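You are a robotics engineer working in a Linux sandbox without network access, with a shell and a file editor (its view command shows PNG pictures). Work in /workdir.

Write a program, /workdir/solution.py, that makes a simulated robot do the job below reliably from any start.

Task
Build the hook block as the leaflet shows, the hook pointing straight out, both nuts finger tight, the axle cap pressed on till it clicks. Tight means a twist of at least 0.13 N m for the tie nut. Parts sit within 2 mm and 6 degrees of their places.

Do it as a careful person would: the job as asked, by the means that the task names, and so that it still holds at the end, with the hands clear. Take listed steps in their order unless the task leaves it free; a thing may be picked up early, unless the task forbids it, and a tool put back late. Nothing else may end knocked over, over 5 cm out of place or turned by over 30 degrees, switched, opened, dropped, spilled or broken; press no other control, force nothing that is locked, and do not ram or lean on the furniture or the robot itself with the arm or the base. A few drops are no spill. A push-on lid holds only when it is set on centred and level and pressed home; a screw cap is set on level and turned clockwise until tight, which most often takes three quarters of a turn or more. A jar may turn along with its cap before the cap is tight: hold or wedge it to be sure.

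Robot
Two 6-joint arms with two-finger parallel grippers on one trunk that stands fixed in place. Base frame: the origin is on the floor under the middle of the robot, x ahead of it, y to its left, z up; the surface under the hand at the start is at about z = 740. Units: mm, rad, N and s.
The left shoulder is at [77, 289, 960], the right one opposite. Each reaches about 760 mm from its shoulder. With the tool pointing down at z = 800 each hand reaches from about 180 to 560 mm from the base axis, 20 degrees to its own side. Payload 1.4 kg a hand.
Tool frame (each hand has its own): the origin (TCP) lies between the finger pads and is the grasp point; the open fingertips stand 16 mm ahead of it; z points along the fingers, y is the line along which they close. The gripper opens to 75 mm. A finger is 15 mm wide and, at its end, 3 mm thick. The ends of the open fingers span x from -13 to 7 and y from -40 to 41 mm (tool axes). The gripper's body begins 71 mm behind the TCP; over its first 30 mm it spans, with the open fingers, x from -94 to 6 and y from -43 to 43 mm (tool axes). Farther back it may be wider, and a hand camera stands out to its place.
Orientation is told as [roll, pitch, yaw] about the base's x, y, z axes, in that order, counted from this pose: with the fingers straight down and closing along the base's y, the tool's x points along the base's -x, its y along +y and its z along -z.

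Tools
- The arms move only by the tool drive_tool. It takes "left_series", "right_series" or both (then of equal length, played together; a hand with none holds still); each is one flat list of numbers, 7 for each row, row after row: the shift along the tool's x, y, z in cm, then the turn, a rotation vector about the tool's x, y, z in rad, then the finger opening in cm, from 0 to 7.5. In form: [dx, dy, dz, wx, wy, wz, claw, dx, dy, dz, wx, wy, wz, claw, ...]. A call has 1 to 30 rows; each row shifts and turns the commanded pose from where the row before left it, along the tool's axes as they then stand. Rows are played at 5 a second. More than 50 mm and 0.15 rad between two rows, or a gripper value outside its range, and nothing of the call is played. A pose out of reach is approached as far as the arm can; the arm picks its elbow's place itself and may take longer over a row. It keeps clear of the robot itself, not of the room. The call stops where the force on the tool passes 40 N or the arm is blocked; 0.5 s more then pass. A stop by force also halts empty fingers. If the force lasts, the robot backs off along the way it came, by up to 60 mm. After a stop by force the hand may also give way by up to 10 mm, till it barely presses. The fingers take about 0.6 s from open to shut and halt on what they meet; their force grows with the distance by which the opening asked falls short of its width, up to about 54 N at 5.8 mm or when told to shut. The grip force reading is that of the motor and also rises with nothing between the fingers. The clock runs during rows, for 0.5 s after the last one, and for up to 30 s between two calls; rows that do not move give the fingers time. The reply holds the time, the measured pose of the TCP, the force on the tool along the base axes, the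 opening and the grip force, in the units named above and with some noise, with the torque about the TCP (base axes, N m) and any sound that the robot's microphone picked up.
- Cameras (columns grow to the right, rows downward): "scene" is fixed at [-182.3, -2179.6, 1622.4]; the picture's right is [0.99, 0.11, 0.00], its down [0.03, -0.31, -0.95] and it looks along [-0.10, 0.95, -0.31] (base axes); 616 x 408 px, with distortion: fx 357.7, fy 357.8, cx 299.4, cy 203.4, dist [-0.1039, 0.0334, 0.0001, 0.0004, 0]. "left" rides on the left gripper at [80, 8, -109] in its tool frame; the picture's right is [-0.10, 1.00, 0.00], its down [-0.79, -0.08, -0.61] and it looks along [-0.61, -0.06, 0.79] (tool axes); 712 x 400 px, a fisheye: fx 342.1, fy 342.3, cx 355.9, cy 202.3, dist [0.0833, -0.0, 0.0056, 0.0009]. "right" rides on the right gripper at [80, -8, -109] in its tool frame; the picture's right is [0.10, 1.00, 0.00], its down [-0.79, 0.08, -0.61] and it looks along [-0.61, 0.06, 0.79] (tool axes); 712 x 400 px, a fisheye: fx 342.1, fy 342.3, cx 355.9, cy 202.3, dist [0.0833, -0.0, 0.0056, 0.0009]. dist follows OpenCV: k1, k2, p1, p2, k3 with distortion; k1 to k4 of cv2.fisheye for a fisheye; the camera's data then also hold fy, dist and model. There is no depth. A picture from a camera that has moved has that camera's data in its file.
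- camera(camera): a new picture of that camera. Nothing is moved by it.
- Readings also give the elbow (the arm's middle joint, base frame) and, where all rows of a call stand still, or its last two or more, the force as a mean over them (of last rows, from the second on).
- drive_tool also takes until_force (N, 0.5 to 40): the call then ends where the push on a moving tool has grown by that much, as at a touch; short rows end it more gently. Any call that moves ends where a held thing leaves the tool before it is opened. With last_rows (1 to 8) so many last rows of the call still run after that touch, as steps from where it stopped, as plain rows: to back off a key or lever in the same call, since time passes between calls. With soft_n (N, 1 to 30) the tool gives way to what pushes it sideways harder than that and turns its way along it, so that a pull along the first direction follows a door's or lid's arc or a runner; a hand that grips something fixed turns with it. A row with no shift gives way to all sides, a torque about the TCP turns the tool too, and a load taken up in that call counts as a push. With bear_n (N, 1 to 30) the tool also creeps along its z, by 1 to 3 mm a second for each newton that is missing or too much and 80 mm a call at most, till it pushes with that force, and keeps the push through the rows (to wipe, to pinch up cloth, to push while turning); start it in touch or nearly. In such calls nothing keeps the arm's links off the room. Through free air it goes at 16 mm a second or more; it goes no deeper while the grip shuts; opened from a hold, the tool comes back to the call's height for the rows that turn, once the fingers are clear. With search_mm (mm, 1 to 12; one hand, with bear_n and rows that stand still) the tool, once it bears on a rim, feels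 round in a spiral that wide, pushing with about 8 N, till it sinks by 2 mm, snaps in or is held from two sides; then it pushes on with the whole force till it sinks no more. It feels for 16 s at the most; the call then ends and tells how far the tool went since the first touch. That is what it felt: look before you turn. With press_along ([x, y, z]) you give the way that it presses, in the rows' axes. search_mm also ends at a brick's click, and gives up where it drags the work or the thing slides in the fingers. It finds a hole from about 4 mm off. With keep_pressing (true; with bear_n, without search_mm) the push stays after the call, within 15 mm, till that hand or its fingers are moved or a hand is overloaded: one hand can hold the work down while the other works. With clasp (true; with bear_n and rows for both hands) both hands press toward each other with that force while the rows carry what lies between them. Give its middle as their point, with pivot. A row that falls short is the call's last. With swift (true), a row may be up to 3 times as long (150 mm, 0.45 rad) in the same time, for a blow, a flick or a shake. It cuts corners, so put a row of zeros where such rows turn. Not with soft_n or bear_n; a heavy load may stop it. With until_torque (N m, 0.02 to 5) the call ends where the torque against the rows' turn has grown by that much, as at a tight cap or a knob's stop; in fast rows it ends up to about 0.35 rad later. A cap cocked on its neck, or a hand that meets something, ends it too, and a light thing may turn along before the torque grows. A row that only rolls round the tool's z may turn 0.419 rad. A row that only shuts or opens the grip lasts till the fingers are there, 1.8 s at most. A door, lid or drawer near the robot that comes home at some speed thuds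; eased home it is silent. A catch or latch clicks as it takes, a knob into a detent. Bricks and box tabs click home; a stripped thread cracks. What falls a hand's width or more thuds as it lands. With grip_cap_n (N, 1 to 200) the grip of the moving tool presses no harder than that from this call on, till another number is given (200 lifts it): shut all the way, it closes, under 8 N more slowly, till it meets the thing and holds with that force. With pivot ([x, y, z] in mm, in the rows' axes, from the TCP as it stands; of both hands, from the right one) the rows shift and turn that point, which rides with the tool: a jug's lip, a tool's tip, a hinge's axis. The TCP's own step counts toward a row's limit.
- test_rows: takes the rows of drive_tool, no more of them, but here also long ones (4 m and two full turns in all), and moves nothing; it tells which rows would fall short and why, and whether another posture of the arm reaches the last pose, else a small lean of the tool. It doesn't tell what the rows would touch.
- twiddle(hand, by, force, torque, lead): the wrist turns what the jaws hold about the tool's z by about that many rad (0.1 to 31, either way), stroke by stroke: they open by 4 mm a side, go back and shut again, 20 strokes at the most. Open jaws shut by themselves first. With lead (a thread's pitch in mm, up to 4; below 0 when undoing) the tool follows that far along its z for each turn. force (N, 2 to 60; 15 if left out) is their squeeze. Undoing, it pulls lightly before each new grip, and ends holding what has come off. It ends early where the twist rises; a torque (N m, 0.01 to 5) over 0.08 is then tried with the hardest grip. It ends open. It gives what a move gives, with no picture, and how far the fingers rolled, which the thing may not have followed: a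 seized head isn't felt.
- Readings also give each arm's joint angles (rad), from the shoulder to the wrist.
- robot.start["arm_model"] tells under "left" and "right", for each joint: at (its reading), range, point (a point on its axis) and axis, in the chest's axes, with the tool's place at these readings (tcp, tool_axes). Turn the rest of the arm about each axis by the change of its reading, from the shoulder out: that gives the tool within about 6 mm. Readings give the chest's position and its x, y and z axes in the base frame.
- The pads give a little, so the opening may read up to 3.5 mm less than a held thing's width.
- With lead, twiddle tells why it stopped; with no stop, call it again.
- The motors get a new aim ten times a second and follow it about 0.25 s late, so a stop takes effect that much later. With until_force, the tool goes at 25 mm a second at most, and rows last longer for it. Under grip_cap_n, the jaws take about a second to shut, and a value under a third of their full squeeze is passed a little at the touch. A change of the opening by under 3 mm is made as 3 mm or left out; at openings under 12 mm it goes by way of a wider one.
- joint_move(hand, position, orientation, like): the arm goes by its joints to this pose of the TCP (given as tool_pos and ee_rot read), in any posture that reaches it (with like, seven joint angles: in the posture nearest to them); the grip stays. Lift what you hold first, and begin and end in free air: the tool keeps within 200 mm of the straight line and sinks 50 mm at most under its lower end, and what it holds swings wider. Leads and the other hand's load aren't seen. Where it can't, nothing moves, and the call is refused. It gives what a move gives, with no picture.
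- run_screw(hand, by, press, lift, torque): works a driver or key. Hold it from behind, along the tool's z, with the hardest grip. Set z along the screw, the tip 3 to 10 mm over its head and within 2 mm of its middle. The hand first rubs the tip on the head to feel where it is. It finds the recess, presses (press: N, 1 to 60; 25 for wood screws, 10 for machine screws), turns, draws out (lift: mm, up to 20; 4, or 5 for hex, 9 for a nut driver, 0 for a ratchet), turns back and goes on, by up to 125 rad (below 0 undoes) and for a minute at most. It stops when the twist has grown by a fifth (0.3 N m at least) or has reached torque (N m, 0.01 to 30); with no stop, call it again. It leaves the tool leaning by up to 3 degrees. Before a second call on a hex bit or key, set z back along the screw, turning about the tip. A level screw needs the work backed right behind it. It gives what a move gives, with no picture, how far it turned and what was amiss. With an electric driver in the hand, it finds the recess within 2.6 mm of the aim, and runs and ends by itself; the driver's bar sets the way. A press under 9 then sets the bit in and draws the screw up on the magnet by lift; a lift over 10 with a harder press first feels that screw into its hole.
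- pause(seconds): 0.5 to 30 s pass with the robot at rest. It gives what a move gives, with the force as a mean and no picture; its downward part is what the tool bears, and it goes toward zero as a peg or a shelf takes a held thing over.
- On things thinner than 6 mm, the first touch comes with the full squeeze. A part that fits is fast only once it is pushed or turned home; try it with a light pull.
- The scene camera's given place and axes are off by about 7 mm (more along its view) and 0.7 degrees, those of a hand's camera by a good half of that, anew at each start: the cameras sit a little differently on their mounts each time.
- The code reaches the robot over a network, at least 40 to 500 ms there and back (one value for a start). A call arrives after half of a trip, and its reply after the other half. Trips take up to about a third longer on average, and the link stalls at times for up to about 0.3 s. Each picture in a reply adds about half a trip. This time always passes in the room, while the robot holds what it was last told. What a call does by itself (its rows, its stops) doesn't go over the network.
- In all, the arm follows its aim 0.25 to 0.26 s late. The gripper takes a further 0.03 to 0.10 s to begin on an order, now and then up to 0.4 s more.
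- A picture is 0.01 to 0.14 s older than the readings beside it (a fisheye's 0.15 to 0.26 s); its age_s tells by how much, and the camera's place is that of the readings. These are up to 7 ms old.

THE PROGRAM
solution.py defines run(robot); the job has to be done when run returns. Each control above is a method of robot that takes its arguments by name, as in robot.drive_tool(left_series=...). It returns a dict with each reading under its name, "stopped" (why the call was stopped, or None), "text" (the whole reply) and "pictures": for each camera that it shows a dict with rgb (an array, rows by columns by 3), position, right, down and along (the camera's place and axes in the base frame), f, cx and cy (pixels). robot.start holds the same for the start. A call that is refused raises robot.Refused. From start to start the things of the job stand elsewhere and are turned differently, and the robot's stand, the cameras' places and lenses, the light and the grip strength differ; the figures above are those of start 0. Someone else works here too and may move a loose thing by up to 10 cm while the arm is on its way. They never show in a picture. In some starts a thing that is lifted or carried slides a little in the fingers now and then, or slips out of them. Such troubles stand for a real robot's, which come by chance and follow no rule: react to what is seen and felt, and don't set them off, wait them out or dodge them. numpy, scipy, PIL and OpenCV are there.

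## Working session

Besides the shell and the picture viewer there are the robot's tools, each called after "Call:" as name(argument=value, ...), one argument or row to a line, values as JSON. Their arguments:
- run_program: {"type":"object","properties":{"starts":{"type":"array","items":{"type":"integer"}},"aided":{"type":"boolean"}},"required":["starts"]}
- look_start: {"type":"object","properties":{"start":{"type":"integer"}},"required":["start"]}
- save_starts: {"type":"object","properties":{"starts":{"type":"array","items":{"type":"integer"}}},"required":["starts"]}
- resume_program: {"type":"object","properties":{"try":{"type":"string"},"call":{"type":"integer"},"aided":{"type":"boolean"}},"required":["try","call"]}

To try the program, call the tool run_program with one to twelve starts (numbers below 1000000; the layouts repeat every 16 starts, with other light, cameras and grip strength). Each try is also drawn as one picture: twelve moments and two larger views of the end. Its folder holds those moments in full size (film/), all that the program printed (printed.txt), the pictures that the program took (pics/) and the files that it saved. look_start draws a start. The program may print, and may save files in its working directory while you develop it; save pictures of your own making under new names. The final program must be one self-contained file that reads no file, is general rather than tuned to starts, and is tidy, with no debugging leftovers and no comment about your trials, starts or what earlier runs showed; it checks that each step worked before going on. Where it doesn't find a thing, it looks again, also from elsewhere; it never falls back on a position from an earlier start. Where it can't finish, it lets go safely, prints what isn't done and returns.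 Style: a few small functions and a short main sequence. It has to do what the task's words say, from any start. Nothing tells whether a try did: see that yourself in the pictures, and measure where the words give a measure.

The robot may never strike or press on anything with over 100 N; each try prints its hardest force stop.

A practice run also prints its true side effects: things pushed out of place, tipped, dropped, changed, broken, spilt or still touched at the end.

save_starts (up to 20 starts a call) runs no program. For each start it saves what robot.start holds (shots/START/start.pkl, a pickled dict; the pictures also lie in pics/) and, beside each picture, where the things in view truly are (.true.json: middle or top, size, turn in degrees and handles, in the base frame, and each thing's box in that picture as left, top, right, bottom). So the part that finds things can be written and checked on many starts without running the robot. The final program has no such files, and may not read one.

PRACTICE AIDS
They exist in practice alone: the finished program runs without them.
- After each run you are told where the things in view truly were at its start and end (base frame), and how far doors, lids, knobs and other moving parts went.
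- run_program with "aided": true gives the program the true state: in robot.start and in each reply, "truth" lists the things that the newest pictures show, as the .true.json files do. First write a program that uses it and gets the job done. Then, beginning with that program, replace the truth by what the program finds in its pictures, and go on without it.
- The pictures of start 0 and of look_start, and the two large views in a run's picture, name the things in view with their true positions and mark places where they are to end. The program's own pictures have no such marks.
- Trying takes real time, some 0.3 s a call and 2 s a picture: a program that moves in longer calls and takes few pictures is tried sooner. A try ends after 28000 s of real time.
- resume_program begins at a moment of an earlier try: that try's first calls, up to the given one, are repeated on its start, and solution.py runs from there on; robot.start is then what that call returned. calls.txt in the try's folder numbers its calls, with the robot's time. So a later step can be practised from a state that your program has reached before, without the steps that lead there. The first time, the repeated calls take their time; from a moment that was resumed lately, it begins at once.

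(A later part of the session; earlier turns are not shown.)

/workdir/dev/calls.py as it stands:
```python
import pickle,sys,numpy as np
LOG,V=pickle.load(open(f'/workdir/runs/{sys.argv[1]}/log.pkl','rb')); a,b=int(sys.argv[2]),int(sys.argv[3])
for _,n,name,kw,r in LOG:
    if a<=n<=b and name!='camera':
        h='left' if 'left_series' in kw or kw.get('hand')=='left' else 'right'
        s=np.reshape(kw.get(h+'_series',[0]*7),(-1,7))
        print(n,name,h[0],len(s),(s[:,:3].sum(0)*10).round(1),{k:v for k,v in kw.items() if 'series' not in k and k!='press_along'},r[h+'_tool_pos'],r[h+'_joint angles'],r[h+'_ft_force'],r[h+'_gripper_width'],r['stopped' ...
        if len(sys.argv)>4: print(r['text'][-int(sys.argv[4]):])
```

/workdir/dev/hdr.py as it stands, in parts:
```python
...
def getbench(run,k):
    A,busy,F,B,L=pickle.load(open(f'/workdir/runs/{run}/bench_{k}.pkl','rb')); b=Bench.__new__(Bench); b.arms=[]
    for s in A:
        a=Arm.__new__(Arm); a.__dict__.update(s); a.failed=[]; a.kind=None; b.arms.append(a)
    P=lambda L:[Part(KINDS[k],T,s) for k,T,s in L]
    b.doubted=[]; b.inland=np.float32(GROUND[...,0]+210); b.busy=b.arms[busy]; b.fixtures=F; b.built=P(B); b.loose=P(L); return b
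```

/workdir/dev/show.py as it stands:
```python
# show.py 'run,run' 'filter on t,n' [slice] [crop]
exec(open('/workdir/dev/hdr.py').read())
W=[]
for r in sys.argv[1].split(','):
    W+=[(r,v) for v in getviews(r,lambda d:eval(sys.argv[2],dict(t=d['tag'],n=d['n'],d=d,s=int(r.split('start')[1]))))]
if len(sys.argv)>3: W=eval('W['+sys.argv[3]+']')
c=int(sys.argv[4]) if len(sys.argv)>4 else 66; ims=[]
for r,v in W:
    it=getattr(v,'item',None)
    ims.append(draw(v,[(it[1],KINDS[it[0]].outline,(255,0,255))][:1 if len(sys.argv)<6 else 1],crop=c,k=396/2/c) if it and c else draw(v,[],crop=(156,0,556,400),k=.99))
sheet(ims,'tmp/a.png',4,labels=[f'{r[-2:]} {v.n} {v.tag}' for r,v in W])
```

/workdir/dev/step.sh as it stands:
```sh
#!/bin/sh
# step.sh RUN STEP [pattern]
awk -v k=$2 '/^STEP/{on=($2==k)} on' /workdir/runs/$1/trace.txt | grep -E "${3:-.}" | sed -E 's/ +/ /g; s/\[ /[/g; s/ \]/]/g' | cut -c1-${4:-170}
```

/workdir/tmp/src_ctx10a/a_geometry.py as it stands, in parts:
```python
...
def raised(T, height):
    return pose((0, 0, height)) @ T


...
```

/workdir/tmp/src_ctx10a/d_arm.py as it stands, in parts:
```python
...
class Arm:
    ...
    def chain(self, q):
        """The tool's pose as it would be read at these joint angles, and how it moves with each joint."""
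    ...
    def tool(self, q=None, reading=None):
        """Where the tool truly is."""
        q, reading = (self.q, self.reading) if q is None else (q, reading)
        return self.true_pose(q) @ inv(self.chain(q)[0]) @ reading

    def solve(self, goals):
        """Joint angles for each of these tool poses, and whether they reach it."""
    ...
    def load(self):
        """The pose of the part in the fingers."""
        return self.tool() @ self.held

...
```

View /workdir/tmp/a.png

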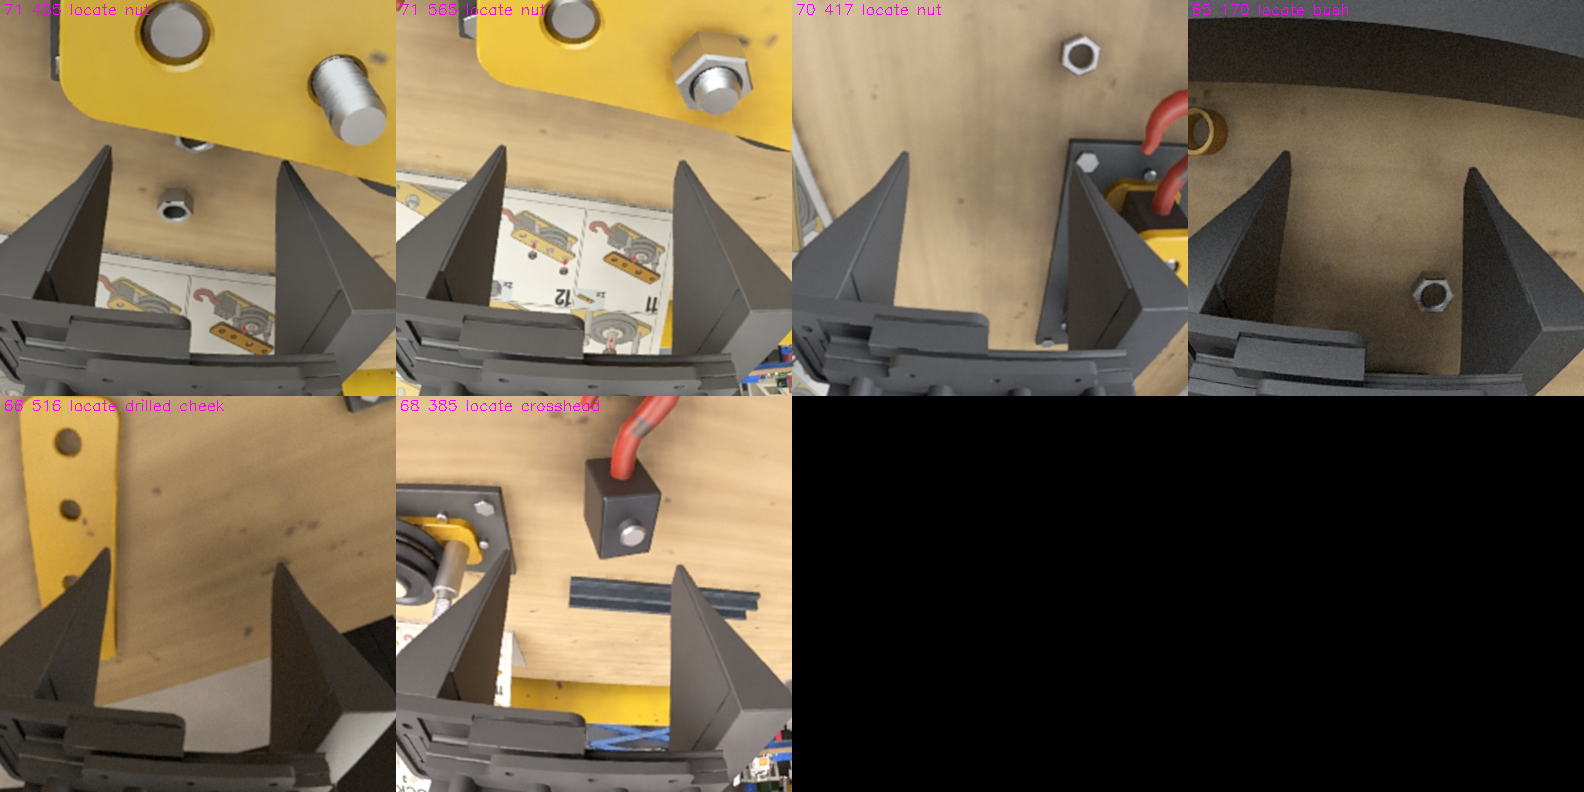

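```bash
cd /workdir && cat > dev/t.py <<'E'
exec(open('/workdir/dev/hdr.py').read())
b=getbench('042_start69',12); a=b.arms[1]; print(a.side,a.range.T)
for q in ([1.04, 0.625, 1.644, 0.948, 1.597, -2.051],[0.515, 0.632, 1.578, 0.948, 1.244, -2.047]):
    a.q=np.array(q); a.reading=a.chain(a.q)[0]
    for h in 0,30,60: print(a.solve(raised(a.tool(),h)))
print(a.chain(a.q)[1][:,:3], b.arms[0].chain(b.arms[0].q)[1][:,:3])
E
python3 dev/t.py; sh dev/step.sh 042_start67 10 . 190 | head -24; python3 dev/show.py '042_start67' '484<n<528 and not t.startswith("search")' ':' 0
```

```text
left [[-2.48 -1.44  0.13 -1.44  0.13 -1.96]
 [ 2.92  1.96  2.95  1.44  3.01  1.96]]
(array([0.24, 1.03, 1.67, 1.44, 0.41, 1.96]), np.False_)
(array([0.22, 0.91, 1.74, 1.44, 0.45, 1.96]), np.False_)
(array([0.19, 0.78, 1.79, 1.44, 0.49, 1.96]), np.False_)
(array([ 0.54,  0.62,  1.59,  0.92,  1.27, -1.96]), np.False_)
(array([ 0.54,  0.58,  1.53,  1.02,  1.27, -1.96]), np.False_)
(array([ 0.54,  0.55,  1.45,  1.13,  1.27, -1.96]), np.False_)
[[ 0.    0.   -1.  ]
 [ 0.49  0.87  0.  ]
 [ 0.49  0.87  0.  ]
 [ 0.49  0.87 -0.  ]
 [ 0.87 -0.49 -0.02]
 [ 0.17  0.27  0.95]] [[ 0.    0.    1.  ]
 [-0.63  0.78  0.  ]
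 [-0.63  0.78 -0.  ]
 [-0.63  0.78 -0.  ]
 [-0.78 -0.63  0.03]
 [-0.01 -0.03 -1.  ]]
STEP 10 drilled cheek ['223056', '223056']
 plan right 16.7 at [119. -321. 16.] tilts 0.30 0.00 goal [-160. -180. 0.] RELAY
 locate #479 [118.3 -320.6 14.9] true-est [0.7 -1.4 1.1] tilt 0/0
 locate #483 [118. -321.7 14.9] true-est [1. -0.3 1.1] tilt 0/0
 press3 #489 tip [119. -320.6 9.2] load [131.2 -313.4 -22.7] F [2.9, -0.8, 5.3] w 74.8 
 jaws0 #490 tip [120.5 -320.9 8.6] load [133. -313.8 -23.1] F [1.8, -1.8, 4.2] w 52.8 
EVENT #492 None stopped in row 4 (right hand): the held thing left the tool; the comma
 took #491 0.18 off [-0. 0. 0. 0.1 0. -0.6] w 0.0 true-est [6.2 -2.1 7.] tilt 0/18
 press3 #495 tip [-161.6 -178.3 -0.6] load [-161.6 -179.7 -0.6] F [-2.5, -0.1, 5.9] w 0.0 
 jaws74 #496 tip [-195.3 -178.6 4.7] load [-195.3 -180. 4.7] F [-5.9, -3.6, 14.4] w 73.6 
 plan right 5.6 at [-160. -180. 0.] tilts 0.40 0.40 goal [0. 0. 68.] seats
TROUBLE the drilled cheek is no longer in its place
 notice 6 [(124.0, -324.0, 16.0, 0.54, 'true-est [0.7 0.2 0.1] tilt 0/0')]
 plan right 18.1 at [124. -324. 16.] tilts 0.30 0.00 goal [-160. -340. 0.] RELAY
 locate #515 [124.7 -323.2 15.8] true-est [0.3 -0.8 0.2] tilt 0/0
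 locate #518 [124.2 -324.9 15.2] true-est [0.8 0.9 0.8] tilt 0/0
 press3 #523 tip [125.3 -323.7 8.9] load [124.9 -325.1 8.9] F [-0.4, 0.4, 6.1] w 74.4 
 jaws0 #524 tip [125.3 -322.5 8.1] load [124.9 -323.8 8.1] F [-7.0, 2.1, 3.8] w 52.0 
EVENT #526 None stopped in row 4 (right hand): the held thing left the tool; the comma
 took #525 0.19 off [-0. -0. 0. -1.1 0. -0.1] w 0.0 true-est [14.6 -2.4 8.] tilt 0/17
 press3 #529 tip [-161.1 -339.9 -0.4] load [-161. -341.3 -0.5] F [-1.3, 1.4, 5.8] w 0.0 
 jaws74 #530 tip [-189.3 -337.7 4.1] load [-189.2 -339.1 4.1] F [-6.8, -4.4, 13.3] w 73.6 
 plan right 5.7 at [-160. -340. 0.] tilts 0.00 0.00 goal [0. 0. 58.] seats
TROUBLE the drilled cheek is no longer in its place
```

View /workdir/tmp/a.png

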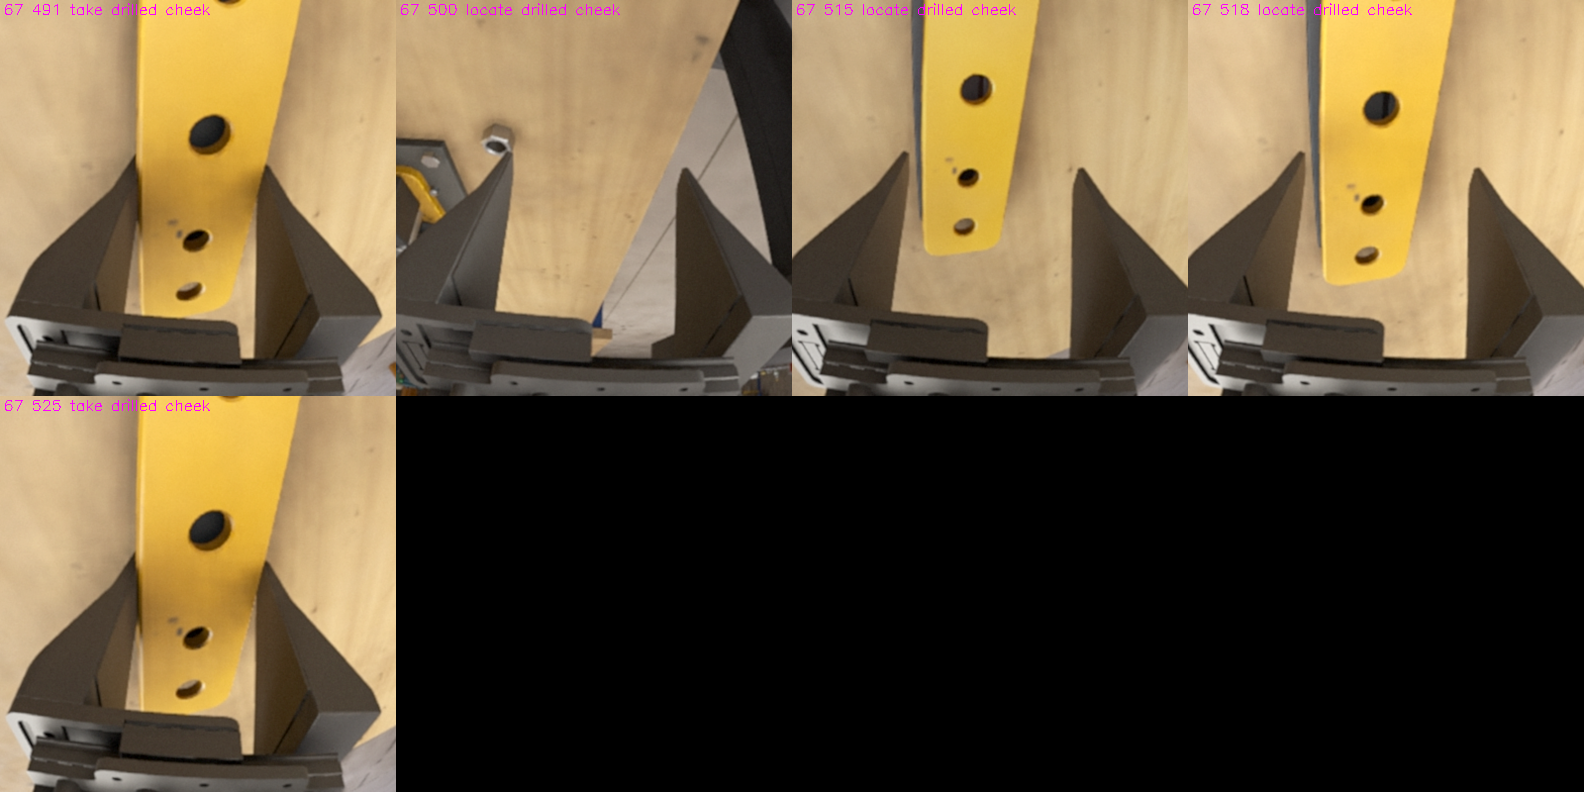

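```bash
cd /workdir && for r in runs/0[234]*_start*; do [ -f $r/trace.txt ] && sh dev/step.sh ${r#runs/} 10 'plan|took|jaws0|press3|EVENT' 120 | grep -A5 -m1 RELAY | sed -E 's/load \[[^]]*\]//; s/true-est.*tilt/tilt/' | tr '\n' ' ' | sed "s#^#\n${r#runs/}#" | cut -c1-380; done; python3 dev/calls.py 042_start67 485 493 | cut -c1-200
```

```text
035_start19 plan right 16.6 at [118. -321. 16.] tilts 0.30 0.00 goal [-160. -340. 0.] RELAY  press3 #390 tip [120.1 -321.1 9.]  F [-5.8, 1.8, 6.2] w 74.8   jaws0 #391 tip [120.6 -321.3 8.6]  F [-6.1, 1.1, 4.8] w 52.7   took #392 0.22 off [0. -0. -0. 0.4 0. -0.5] w 52.5   press3 #396 tip [-159.3 -337.5 2.6]  F [-1.9, -0.2, 0.7] w 52.5   plan right 5.7 at [-160. -340. 0.] tilts 0

041_start50 plan right 12.6 at [131. -316. 16.] tilts 0.40 0.40 goal [-80. 220. 0.] RELAY  jaws0 #440 tip [132.3 -319.6 15.8]  F [-3.5, 1.2, 0.7] w 53.6   took #441 0.77 off [-0. -0.1 0.3 -1. 0.1 -1.2] w 53.6 tilt 1/1  press3 #445 tip [-75.4 215.6 2.8]  F [-2.2, -2.7, -1.1] w 53.6   plan right 4.4 at [-80. 220. 0.] tilts 0.00 0.00 goal [0. 0. 58.] seats  press3 #456 tip [-76.8 

041_start51 plan right 16.7 at [118. -321. 16.] tilts 0.30 0.00 goal [-160. -180. 0.] RELAY  press3 #794 tip [119.2 -318.4 9.3]  F [-3.9, 0.3, 5.6] w 74.7   jaws0 #795 tip [120.5 -319.1 9.2]  F [2.7, -1.0, 5.1] w 52.7   took #796 0.21 off [-0. 0. -0. 0.2 0. -0.4] w 52.7 tilt 4/18  press3 #800 tip [-158.8 -178.2 2.6]  F [-2.4, -0.2, 3.6] w 52.7   plan right 5.6 at [-160. -180. 0

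041_start55 plan right 14.0 at [67. -214. -0.] tilts 0.00 0.00 goal [-120. -100. 0.] RELAY  press3 #748 tip [68.8 -214. -1.8]  F [-2.6, 0.0, 5.6] w 74.5   jaws0 #749 tip [69.1 -213.5 -1.4]  F [4.0, 0.8, 4.9] w 53.8   took #750 0.69 off [-0.6 -0.7 0. -0.4 -0. -0.3] w 53.8 tilt 1/1  press3 #754 tip [-117.3 -88.5 31.1]  F [2.3, 0.7, 0.4] w 53.8   plan left 6.0 at [-120. -100. 0.] 

041_start61 plan right 15.8 at [124. -307. 16.] tilts 0.15 0.00 goal [-120. -300. 0.] RELAY  jaws0 #609 tip [118.4 -313. 17.7]  F [4.3, 0.3, 1.7] w 53.8   took #610 0.53 off [-0.9 -0.5 -0.2 -1.8 0.4 -2.] w 53.8 tilt 2/8 EVENT DROP drilled cheek from [104, -307, 146] -> [('cheek', 83, -314, 12, 't18')]  plan right 14.7 at [78. -314. 16.] tilts 0.40 0.40 goal [-120. 140. 0.] RELA

041_start62 plan right 13.9 at [125. -230. 16.] tilts 0.15 0.00 goal [-120. -220. 0.] RELAY  jaws0 #657 tip [125.6 -231. 13.7]  F [1.7, 0.3, 1.7] w 53.8   took #658 0.52 off [0.9 -0.4 -0.8 -0.2 -0. -0.2] w 53.8 tilt 2/8  press3 #662 tip [-118.6 -218.9 2.8]  F [1.5, -1.5, 0.0] w 53.8   plan right 4.7 at [-120. -220. 0.] tilts 0.20 0.20 goal [0. 0. 68.] seats  press3 #672 tip [-1

042_start66 plan right 12.5 at [131. -317. 16.] tilts 0.40 0.40 goal [-80. 220. 0.] RELAY  jaws0 #506 tip [132.2 -317.3 17.9]  F [0.7, -0.6, 2.1] w 53.5   took #507 0.79 off [0. 0.1 0.2 -0.7 -0.2 1.7] w 53.5 tilt 1/0  press3 #511 tip [-74.2 218.5 4.2]  F [-0.7, 2.0, -2.8] w 53.5   plan right 4.3 at [-80. 220. 0.] tilts 0.00 0.00 goal [0. 0. 58.] seats  plan left 8.3 at [-67. 29

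042_start67 plan right 16.7 at [119. -321. 16.] tilts 0.30 0.00 goal [-160. -180. 0.] RELAY  press3 #489 tip [119. -320.6 9.2]  F [2.9, -0.8, 5.3] w 74.8   jaws0 #490 tip [120.5 -320.9 8.6]  F [1.8, -1.8, 4.2] w 52.8  EVENT #492 None stopped in row 4 (right hand): the held thing left the tool; the comma  took #491 0.18 off [-0. 0. 0. 0.1 0. -0.6] w 0.0 tilt 0/18  press3 #495 ti
485 drive_tool r 4 [-0.2 -0.5 -0.3] {} [628.4, -398.7, 790.0] [-0.241, 1.094, 0.0, 0.967, 0.761, 1.599, 1.588] [2.8, -1.2, -0.3] 74.8  
486 drive_tool r 4 [-0.1  0.4  0. ] {} [629.8, -398.0, 791.5] [-0.239, 1.094, 0.0, 0.96, 0.764, 1.597, 1.588] [-0.6, 0.2, 1.9] 74.8  
487 drive_tool r 4 [-0.6 -0.3  0.6] {} [629.1, -398.9, 790.6] [-0.241, 1.093, 0.0, 0.965, 0.761, 1.597, 1.587] [-0.2, 0.4, 0.9] 74.8  
488 drive_tool r 6 [ 0.3 -6.  18.5] {} [630.0, -399.2, 771.3] [-0.241, 1.127, 0.0, 0.977, 0.714, 1.597, 1.587] [-5.7, 1.4, 0.6] 74.8  
489 drive_tool r 6 [0. 0. 0.] {'bear_n': 3} [629.8, -399.3, 767.9] [-0.241, 1.133, 0.0, 0.981, 0.703, 1.597, 1.587] [2.9, -0.8, 5.3] 74.8  
490 drive_tool r 3 [0. 0. 0.] {'grip_cap_n': 60} [631.2, -399.7, 767.3] [-0.243, 1.134, 0.0, 0.983, 0.695, 1.593, 1.588] [1.8, -1.8, 4.2] 52.8  
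492 drive_tool r 6 [ -0.4   9.7 -28.5] {} [629.9, -398.3, 793.0] [-0.241, 1.098, 0.0, 0.948, 0.777, 1.595, 1.585] [-4.0, 1.4, -0.2] 0.0 stopped in row 4 (right hand): the held thing left the tool; the
493 drive_tool r 21 [ 104.9 -256.8  -50.9] {} [356.7, -257.8, 802.2] [0.002, 0.33, 0.0, 2.201, 0.602, 1.587, 1.567] [0.0, 0.2, 1.8] 0.0  
```

```bash
cd /workdir && sh dev/step.sh 042_start65 4 'plan|TROUBLE|took|EVENT|locate' 170; python3 - <<'E'
import pickle,glob
for r in sorted(glob.glob('/workdir/runs/042_*')):
    LOG,V=pickle.load(open(r+'/log.pkl','rb'))
    for _,n,name,kw,rep in LOG:
        t=rep.get('text','')
        if 'out of reach' in t: print(r[-2:],n,[ (k,str(v)[:150]) for k,v in rep.items() if 'reach' in k])
E
sh dev/step.sh 042_start66 10 . 150 | sed -n 12,75p | grep -v "^ shift"
```

```text
 plan right 8.5 at [-172. 79. 0.] tilts 0.50 0.50 goal [0. 24. 46.] seats
 locate #168 [-170.8 80.6 -1.] true-est [-0.2 -1.6 1.] tilt 0/0
TROUBLE the bush is no longer in its place
 plan left 10.4 at [-185. -13. -0.] tilts 0.65 0.65 goal [0. 24. 67.] seats
TROUBLE the arm was stopped on its way
 plan left 13.8 at [-185. -13. -0.] tilts 0.50 0.50 goal [0. 24. 67.] seats
 locate #212 [-186.8 -13.3 -0.9] true-est [2.8 0.3 0.9] tilt 0/0
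 locate #214 [-187.2 -13.3 -2.4] true-est [3.2 0.3 2.4] tilt 0/0
 took #222 0.49 off [0.2 -0.4 0.1 -1.4 0.1 -0.8] w 22.8 true-est [15.1 -0.9 23.] tilt 1/1
65 197 [('left hand out of reach, approached as far as the arm can', "row 19 (row 19: the arm would meet the robot's body; short by 23.0 mm and 0.0 rad)")]
69 631 [('left hand out of reach, approached as far as the arm can', 'row 4 (row 4: joint 6 at its end (1 is at the shoulder); short by 9.0 mm and 0.297 rad)')]
69 640 [('left hand out of reach, approached as far as the arm can', 'row 1 (row 1: joint 6 at its end (1 is at the shoulder); short by 3.0 mm and 0.035 rad)')]
69 642 [('left hand out of reach, approached as far as the arm can', 'row 1 (row 1: joint 6 at its end (1 is at the shoulder); short by 3.0 mm and 0.035 rad)')]
69 643 [('left hand out of reach, approached as far as the arm can', 'row 1 (row 1: joint 6 at its end (1 is at the shoulder); short by 10.0 mm and 0.105 rad)')]
 plan left 8.3 at [-67. 298. -0.] tilts 0.60 0.60 goal [0. 0. 68.] seats
 locate #532 [-64.2 295.8 -0.2] true-est [-0.8 1.2 0.2] tilt 0/0
 locate #534 [-63.8 295.6 -0.6] true-est [-1.2 1.4 0.6] tilt 0/0
 press3 #540 tip [-62.6 292.2 5.6] load [-65.4 294. 3.3] F [0.6, 0.9, 0.0] w 75.1 
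 jaws0 #541 tip [-62.4 293.5 5.2] load [-65.1 295.3 2.9] F [-0.4, 0.0, 1.6] w 53.5 
 took #542 0.43 off [-0.8 1. 1.4 4.3 1.3 -2.2] w 53.5 true-est [-8.6 1.1 20.7] tilt 2/2
 watch #545 jig 0.24 [0. 0. 0.] at [-1.4 5.2 108.6] lean [-2.6 -1.4] moved [-1 0 1 0 0 0] true-est [-2.4 -5.1 -4.6] tilt 1/3
 watch #550 jig 0.26 [0. 0. 0.] at [0.7 -0.8 87.5] lean [-0.3 -0.5] moved [-1 1 1 0 0 0] true-est [-1.7 -5.1 -4.5] tilt 3/1
 watch #555 jig 0.27 [0. 0. 0.] at [-1. 0.4 87.2] lean [0.1 -0.6] moved [-1 2 1 0 0 0] true-est [-1. -4.4 -3.2] tilt 3/1
 watch #560 jig 0.23 [0. 0. 0.] at [-0.2 -1.1 86.5] lean [-0.2 -0.6] moved [-1 3 1 0 0 0] true-est [-0.8 -4.9 -3.5] tilt 3/1
 watch #565 jig 0.23 [0. 0. 0.] at [-0.7 0. 86.5] lean [0.4 -0.5] moved [-1 3 1 0 0 0] true-est [-0.3 -4. -2.5] tilt 3/1
 stir0.7 #566 tip [-0.8 -10.6 89.] load [0.4 -2.3 85.3] F [-1.0, 2.3, 5.1] w 53.5 
 watch #568 jig 0.03 [0. 0. 0.] at [1.7 -3.5 84.4] lean [-0.1 -0.6] moved [-1 5 1 0 0 0] true-est [0.3 -4.4 -1.4] tilt 3/1
 stir1.3 #569 tip [1.3 -14.4 88.2] load [2.5 -6.1 84.4] F [2.6, 0.6, 6.3] w 53.5 
 watch #571 jig 0.09 [0. 0. 0.] at [2.5 -6. 83.9] lean [0.3 -0.7] moved [0 5 1 1 0 0] true-est [0.5 -5. -0.9] tilt 2/1
 watch #574 jig 0.43 [-1. -1.3 0.4] at [-2.4 -0.9 104.1] lean [0.6 -0.5] moved [0 5 0 1 0 0] true-est [-0.7 -4.1 -4.1] tilt 2/1
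 watch #579 jig 0.15 [0. 0. 0.] at [-0.6 0.4 87.7] lean [0.6 -0.8] moved [0 6 0 1 0 0] true-est [-0.5 -4.4 -3.7] tilt 2/1
 watch #584 jig 0.00 [0. 0. 0.] at [-0.1 -0. 87.1] lean [-0.6 -0.3] moved [0 7 0 1 0 0] true-est [0.1 -4. -4.1] tilt 1/1
 stir0.7 #585 tip [0.1 -11.9 89.6] load [1.2 -3.5 85.5] F [-4.1, 4.8, 1.8] w 53.5 
 watch #587 jig 0.12 [0. 0. 0.] at [2. -5.6 84.8] lean [-0.6 -0.4] moved [0 8 0 1 0 -1] true-est [1. -3.4 -1.8] tilt 0/1
 watch #590 jig 0.04 [0. 0. 0.] at [1. 3.5 103.7] lean [0. -0.6] moved [0 8 0 1 0 -1] true-est [-2. -5.4 -3.7] tilt 1/1
 watch #595 jig 0.12 [0. 0. 0.] at [0.3 -0.9 86.9] lean [0. -0.2] moved [1 9 0 1 0 -1] true-est [-0.3 -4.1 -3.9] tilt 1/0
 watch #600 jig 0.19 [0. 0. 0.] at [-1.8 2.4 86.4] lean [0.1 -0.6] moved [1 9 0 1 0 -1] true-est [-0.2 -3.4 -3.4] tilt 1/1
 watch #605 jig 0.00 [0. 0. 0.] at [1. -2.3 86.5] lean [-0.8 -0.] moved [0 10 0 1 0 -1] true-est [1. -3.7 -3.5] tilt 0/1
 watch #610 jig 0.10 [0. 0. 0.] at [-0.1 0.7 86.7] lean [0.3 -0.1] moved [1 10 0 1 0 -1] true-est [-0.9 -4.7 -3.7] tilt 1/0
 stir0.7 #611 tip [1.3 -11.3 89.9] load [2.1 -2.6 85.3] F [0.7, -0.1, 2.4] w 53.5 
 watch #613 jig 0.30 [0. 0. 0.] at [2.7 -4.6 84.5] lean [1.1 -0.7] moved [1 12 -2 1 0 -1] SLID true-est [0.3 -4.3 -1.5] tilt 0/1
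TROUBLE the drilled cheek lies badly in the fingers
 press3 #621 tip [3.8 300.6 6.] load [2.1 297.8 3.7] F [-3.7, 3.0, 1.4] w 53.5 
 jaws74 #622 tip [3.6 300.4 6.2] load [1.9 297.6 3.9] F [0.8, -0.2, 0.0] w 74.5 
 plan left 9.9 at [0. 300. 0.] tilts 0.60 0.60 goal [0. 0. 68.] seats
 locate #625 [2.1 299.7 0.3] true-est [-0.1 -0.7 -0.3] tilt 0/0
 locate #627 [2.4 299.4 0.] true-est [-0.4 -0.3 -0.] tilt 0/1
 press3 #633 tip [4.1 301.8 2.3] load [2.5 298.9 -0.] F [-1.1, 0.3, 6.4] w 74.5 
 jaws0 #634 tip [5.1 301.9 2.4] load [3.5 299. 0.1] F [-0.5, -1.3, 6.0] w 53.5 
EVENT #636 None stopped in row 6 (left hand): the held thing left the tool; the comman
 took #635 0.75 off [-0.4 0. 0.2 0. 0.1 0.5] w 0.0 true-est [-5.6 -3.2 0.3] tilt 0/1
TROUBLE the drilled cheek left the fingers
 inspect NONE
 notice 6 [(-4.0, 296.0, -0.0, 0.65, 'true-est [1.8 0.2 0.2] tilt 0/0')]
 plan left 13.7 at [-4. 296. -0.] tilts 0.00 0.00 goal [-120. 100. 0.] RELAY
 locate #659 [-2.9 296.1 0.5] true-est [0.9 -0.1 -0.5] tilt 0/0
 locate #662 [-2.1 296. -0.] true-est [0.1 0. 0.] tilt 0/0
 press3 #668 tip [-1.7 296.4 -1.3] load [0.4 299.9 -1.8] F [-1.9, -0.3, 6.3] w 75.1 
 jaws0 #669 tip [-1.8 296.3 -1.2] load [0.3 299.8 -1.7] F [-1.0, 0.4, 5.0] w 53.7 
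 took #670 0.60 off [0.7 -0.2 -0.3 0.6 -0.2 -0.2] w 53.7 true-est [-2.8 -0.7 22.] tilt 1/1
 press3 #675 tip [-118.9 96.7 3.1] load [-118.2 97.9 3.1] F [-0.6, 0.8, 1.7] w 53.7 
 jaws74 #676 tip [-118.8 94.2 2.8] load [-118.1 95.4 2.8] F [0.6, 0.7, 1.0] w 73.7 
 plan right 5.6 at [-120. 100. 0.] tilts 0.20 0.20 goal [0. 0. 68.] seats
 locate #680 [-118.9 99.5 1.4] true-est [-0.1 -0.5 -1.4] tilt 0/0
 locate #682 [-119.1 98.8 0.5] true-est [0.1 0.2 -0.5] tilt 0/0
 press3 #687 tip [-117.9 101.8 0.6] load [-119.8 98.4 -0.2] F [-0.8, -0.5, 5.3] w 73.4 
 jaws0 #688 tip [-117.2 101.4 0.6] load [-119.2 98. -0.2] F [-2.3, -2.2, 5.7] w 53.7 
 took #689 0.73 off [-0.3 0. -0.4 1.4 -0.1 -0.2] w 53.7 true-est [-2.1 -2.3 22.9] tilt 1/1
 watch #692 jig 0.36 [0.1 -0. 0.2] at [-2.6 0.3 104.8] lean [-0.1 -0.6] moved [0 0 0 0 0 0] true-est [0.6 -1.2 -0.8] tilt 0/1
 watch #697 jig 0.77 [-0.2 -0.1 -0.2] at [-0.4 -0.5 83.6] lean [-0.2 0.2] moved [1 0 0 0 0 0] true-est [0.4 -0.5 -0.6] tilt 0/0
 watch #702 jig 0.76 [0.1 -0. 0.1] at [-0. 0.2 86.] lean [-0.1 -0.2] moved [1 0 0 0 0 0] true-est [0. -0.2 0.] tilt 0/0
 stir0.7 #703 tip [-0.9 4.5 81.1] load [-0.9 1.1 80.5] F [-1.8, -1.0, -5.6] w 53.7 
 watch #705 jig 0.80 [-0.1 0.1 -0.2] at [-0.8 0.5 77.6] lean [0.3 -0.1] moved [0 0 0 0 0 0] true-est [-0.3 -0.5 -0.6] tilt 0/0
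```

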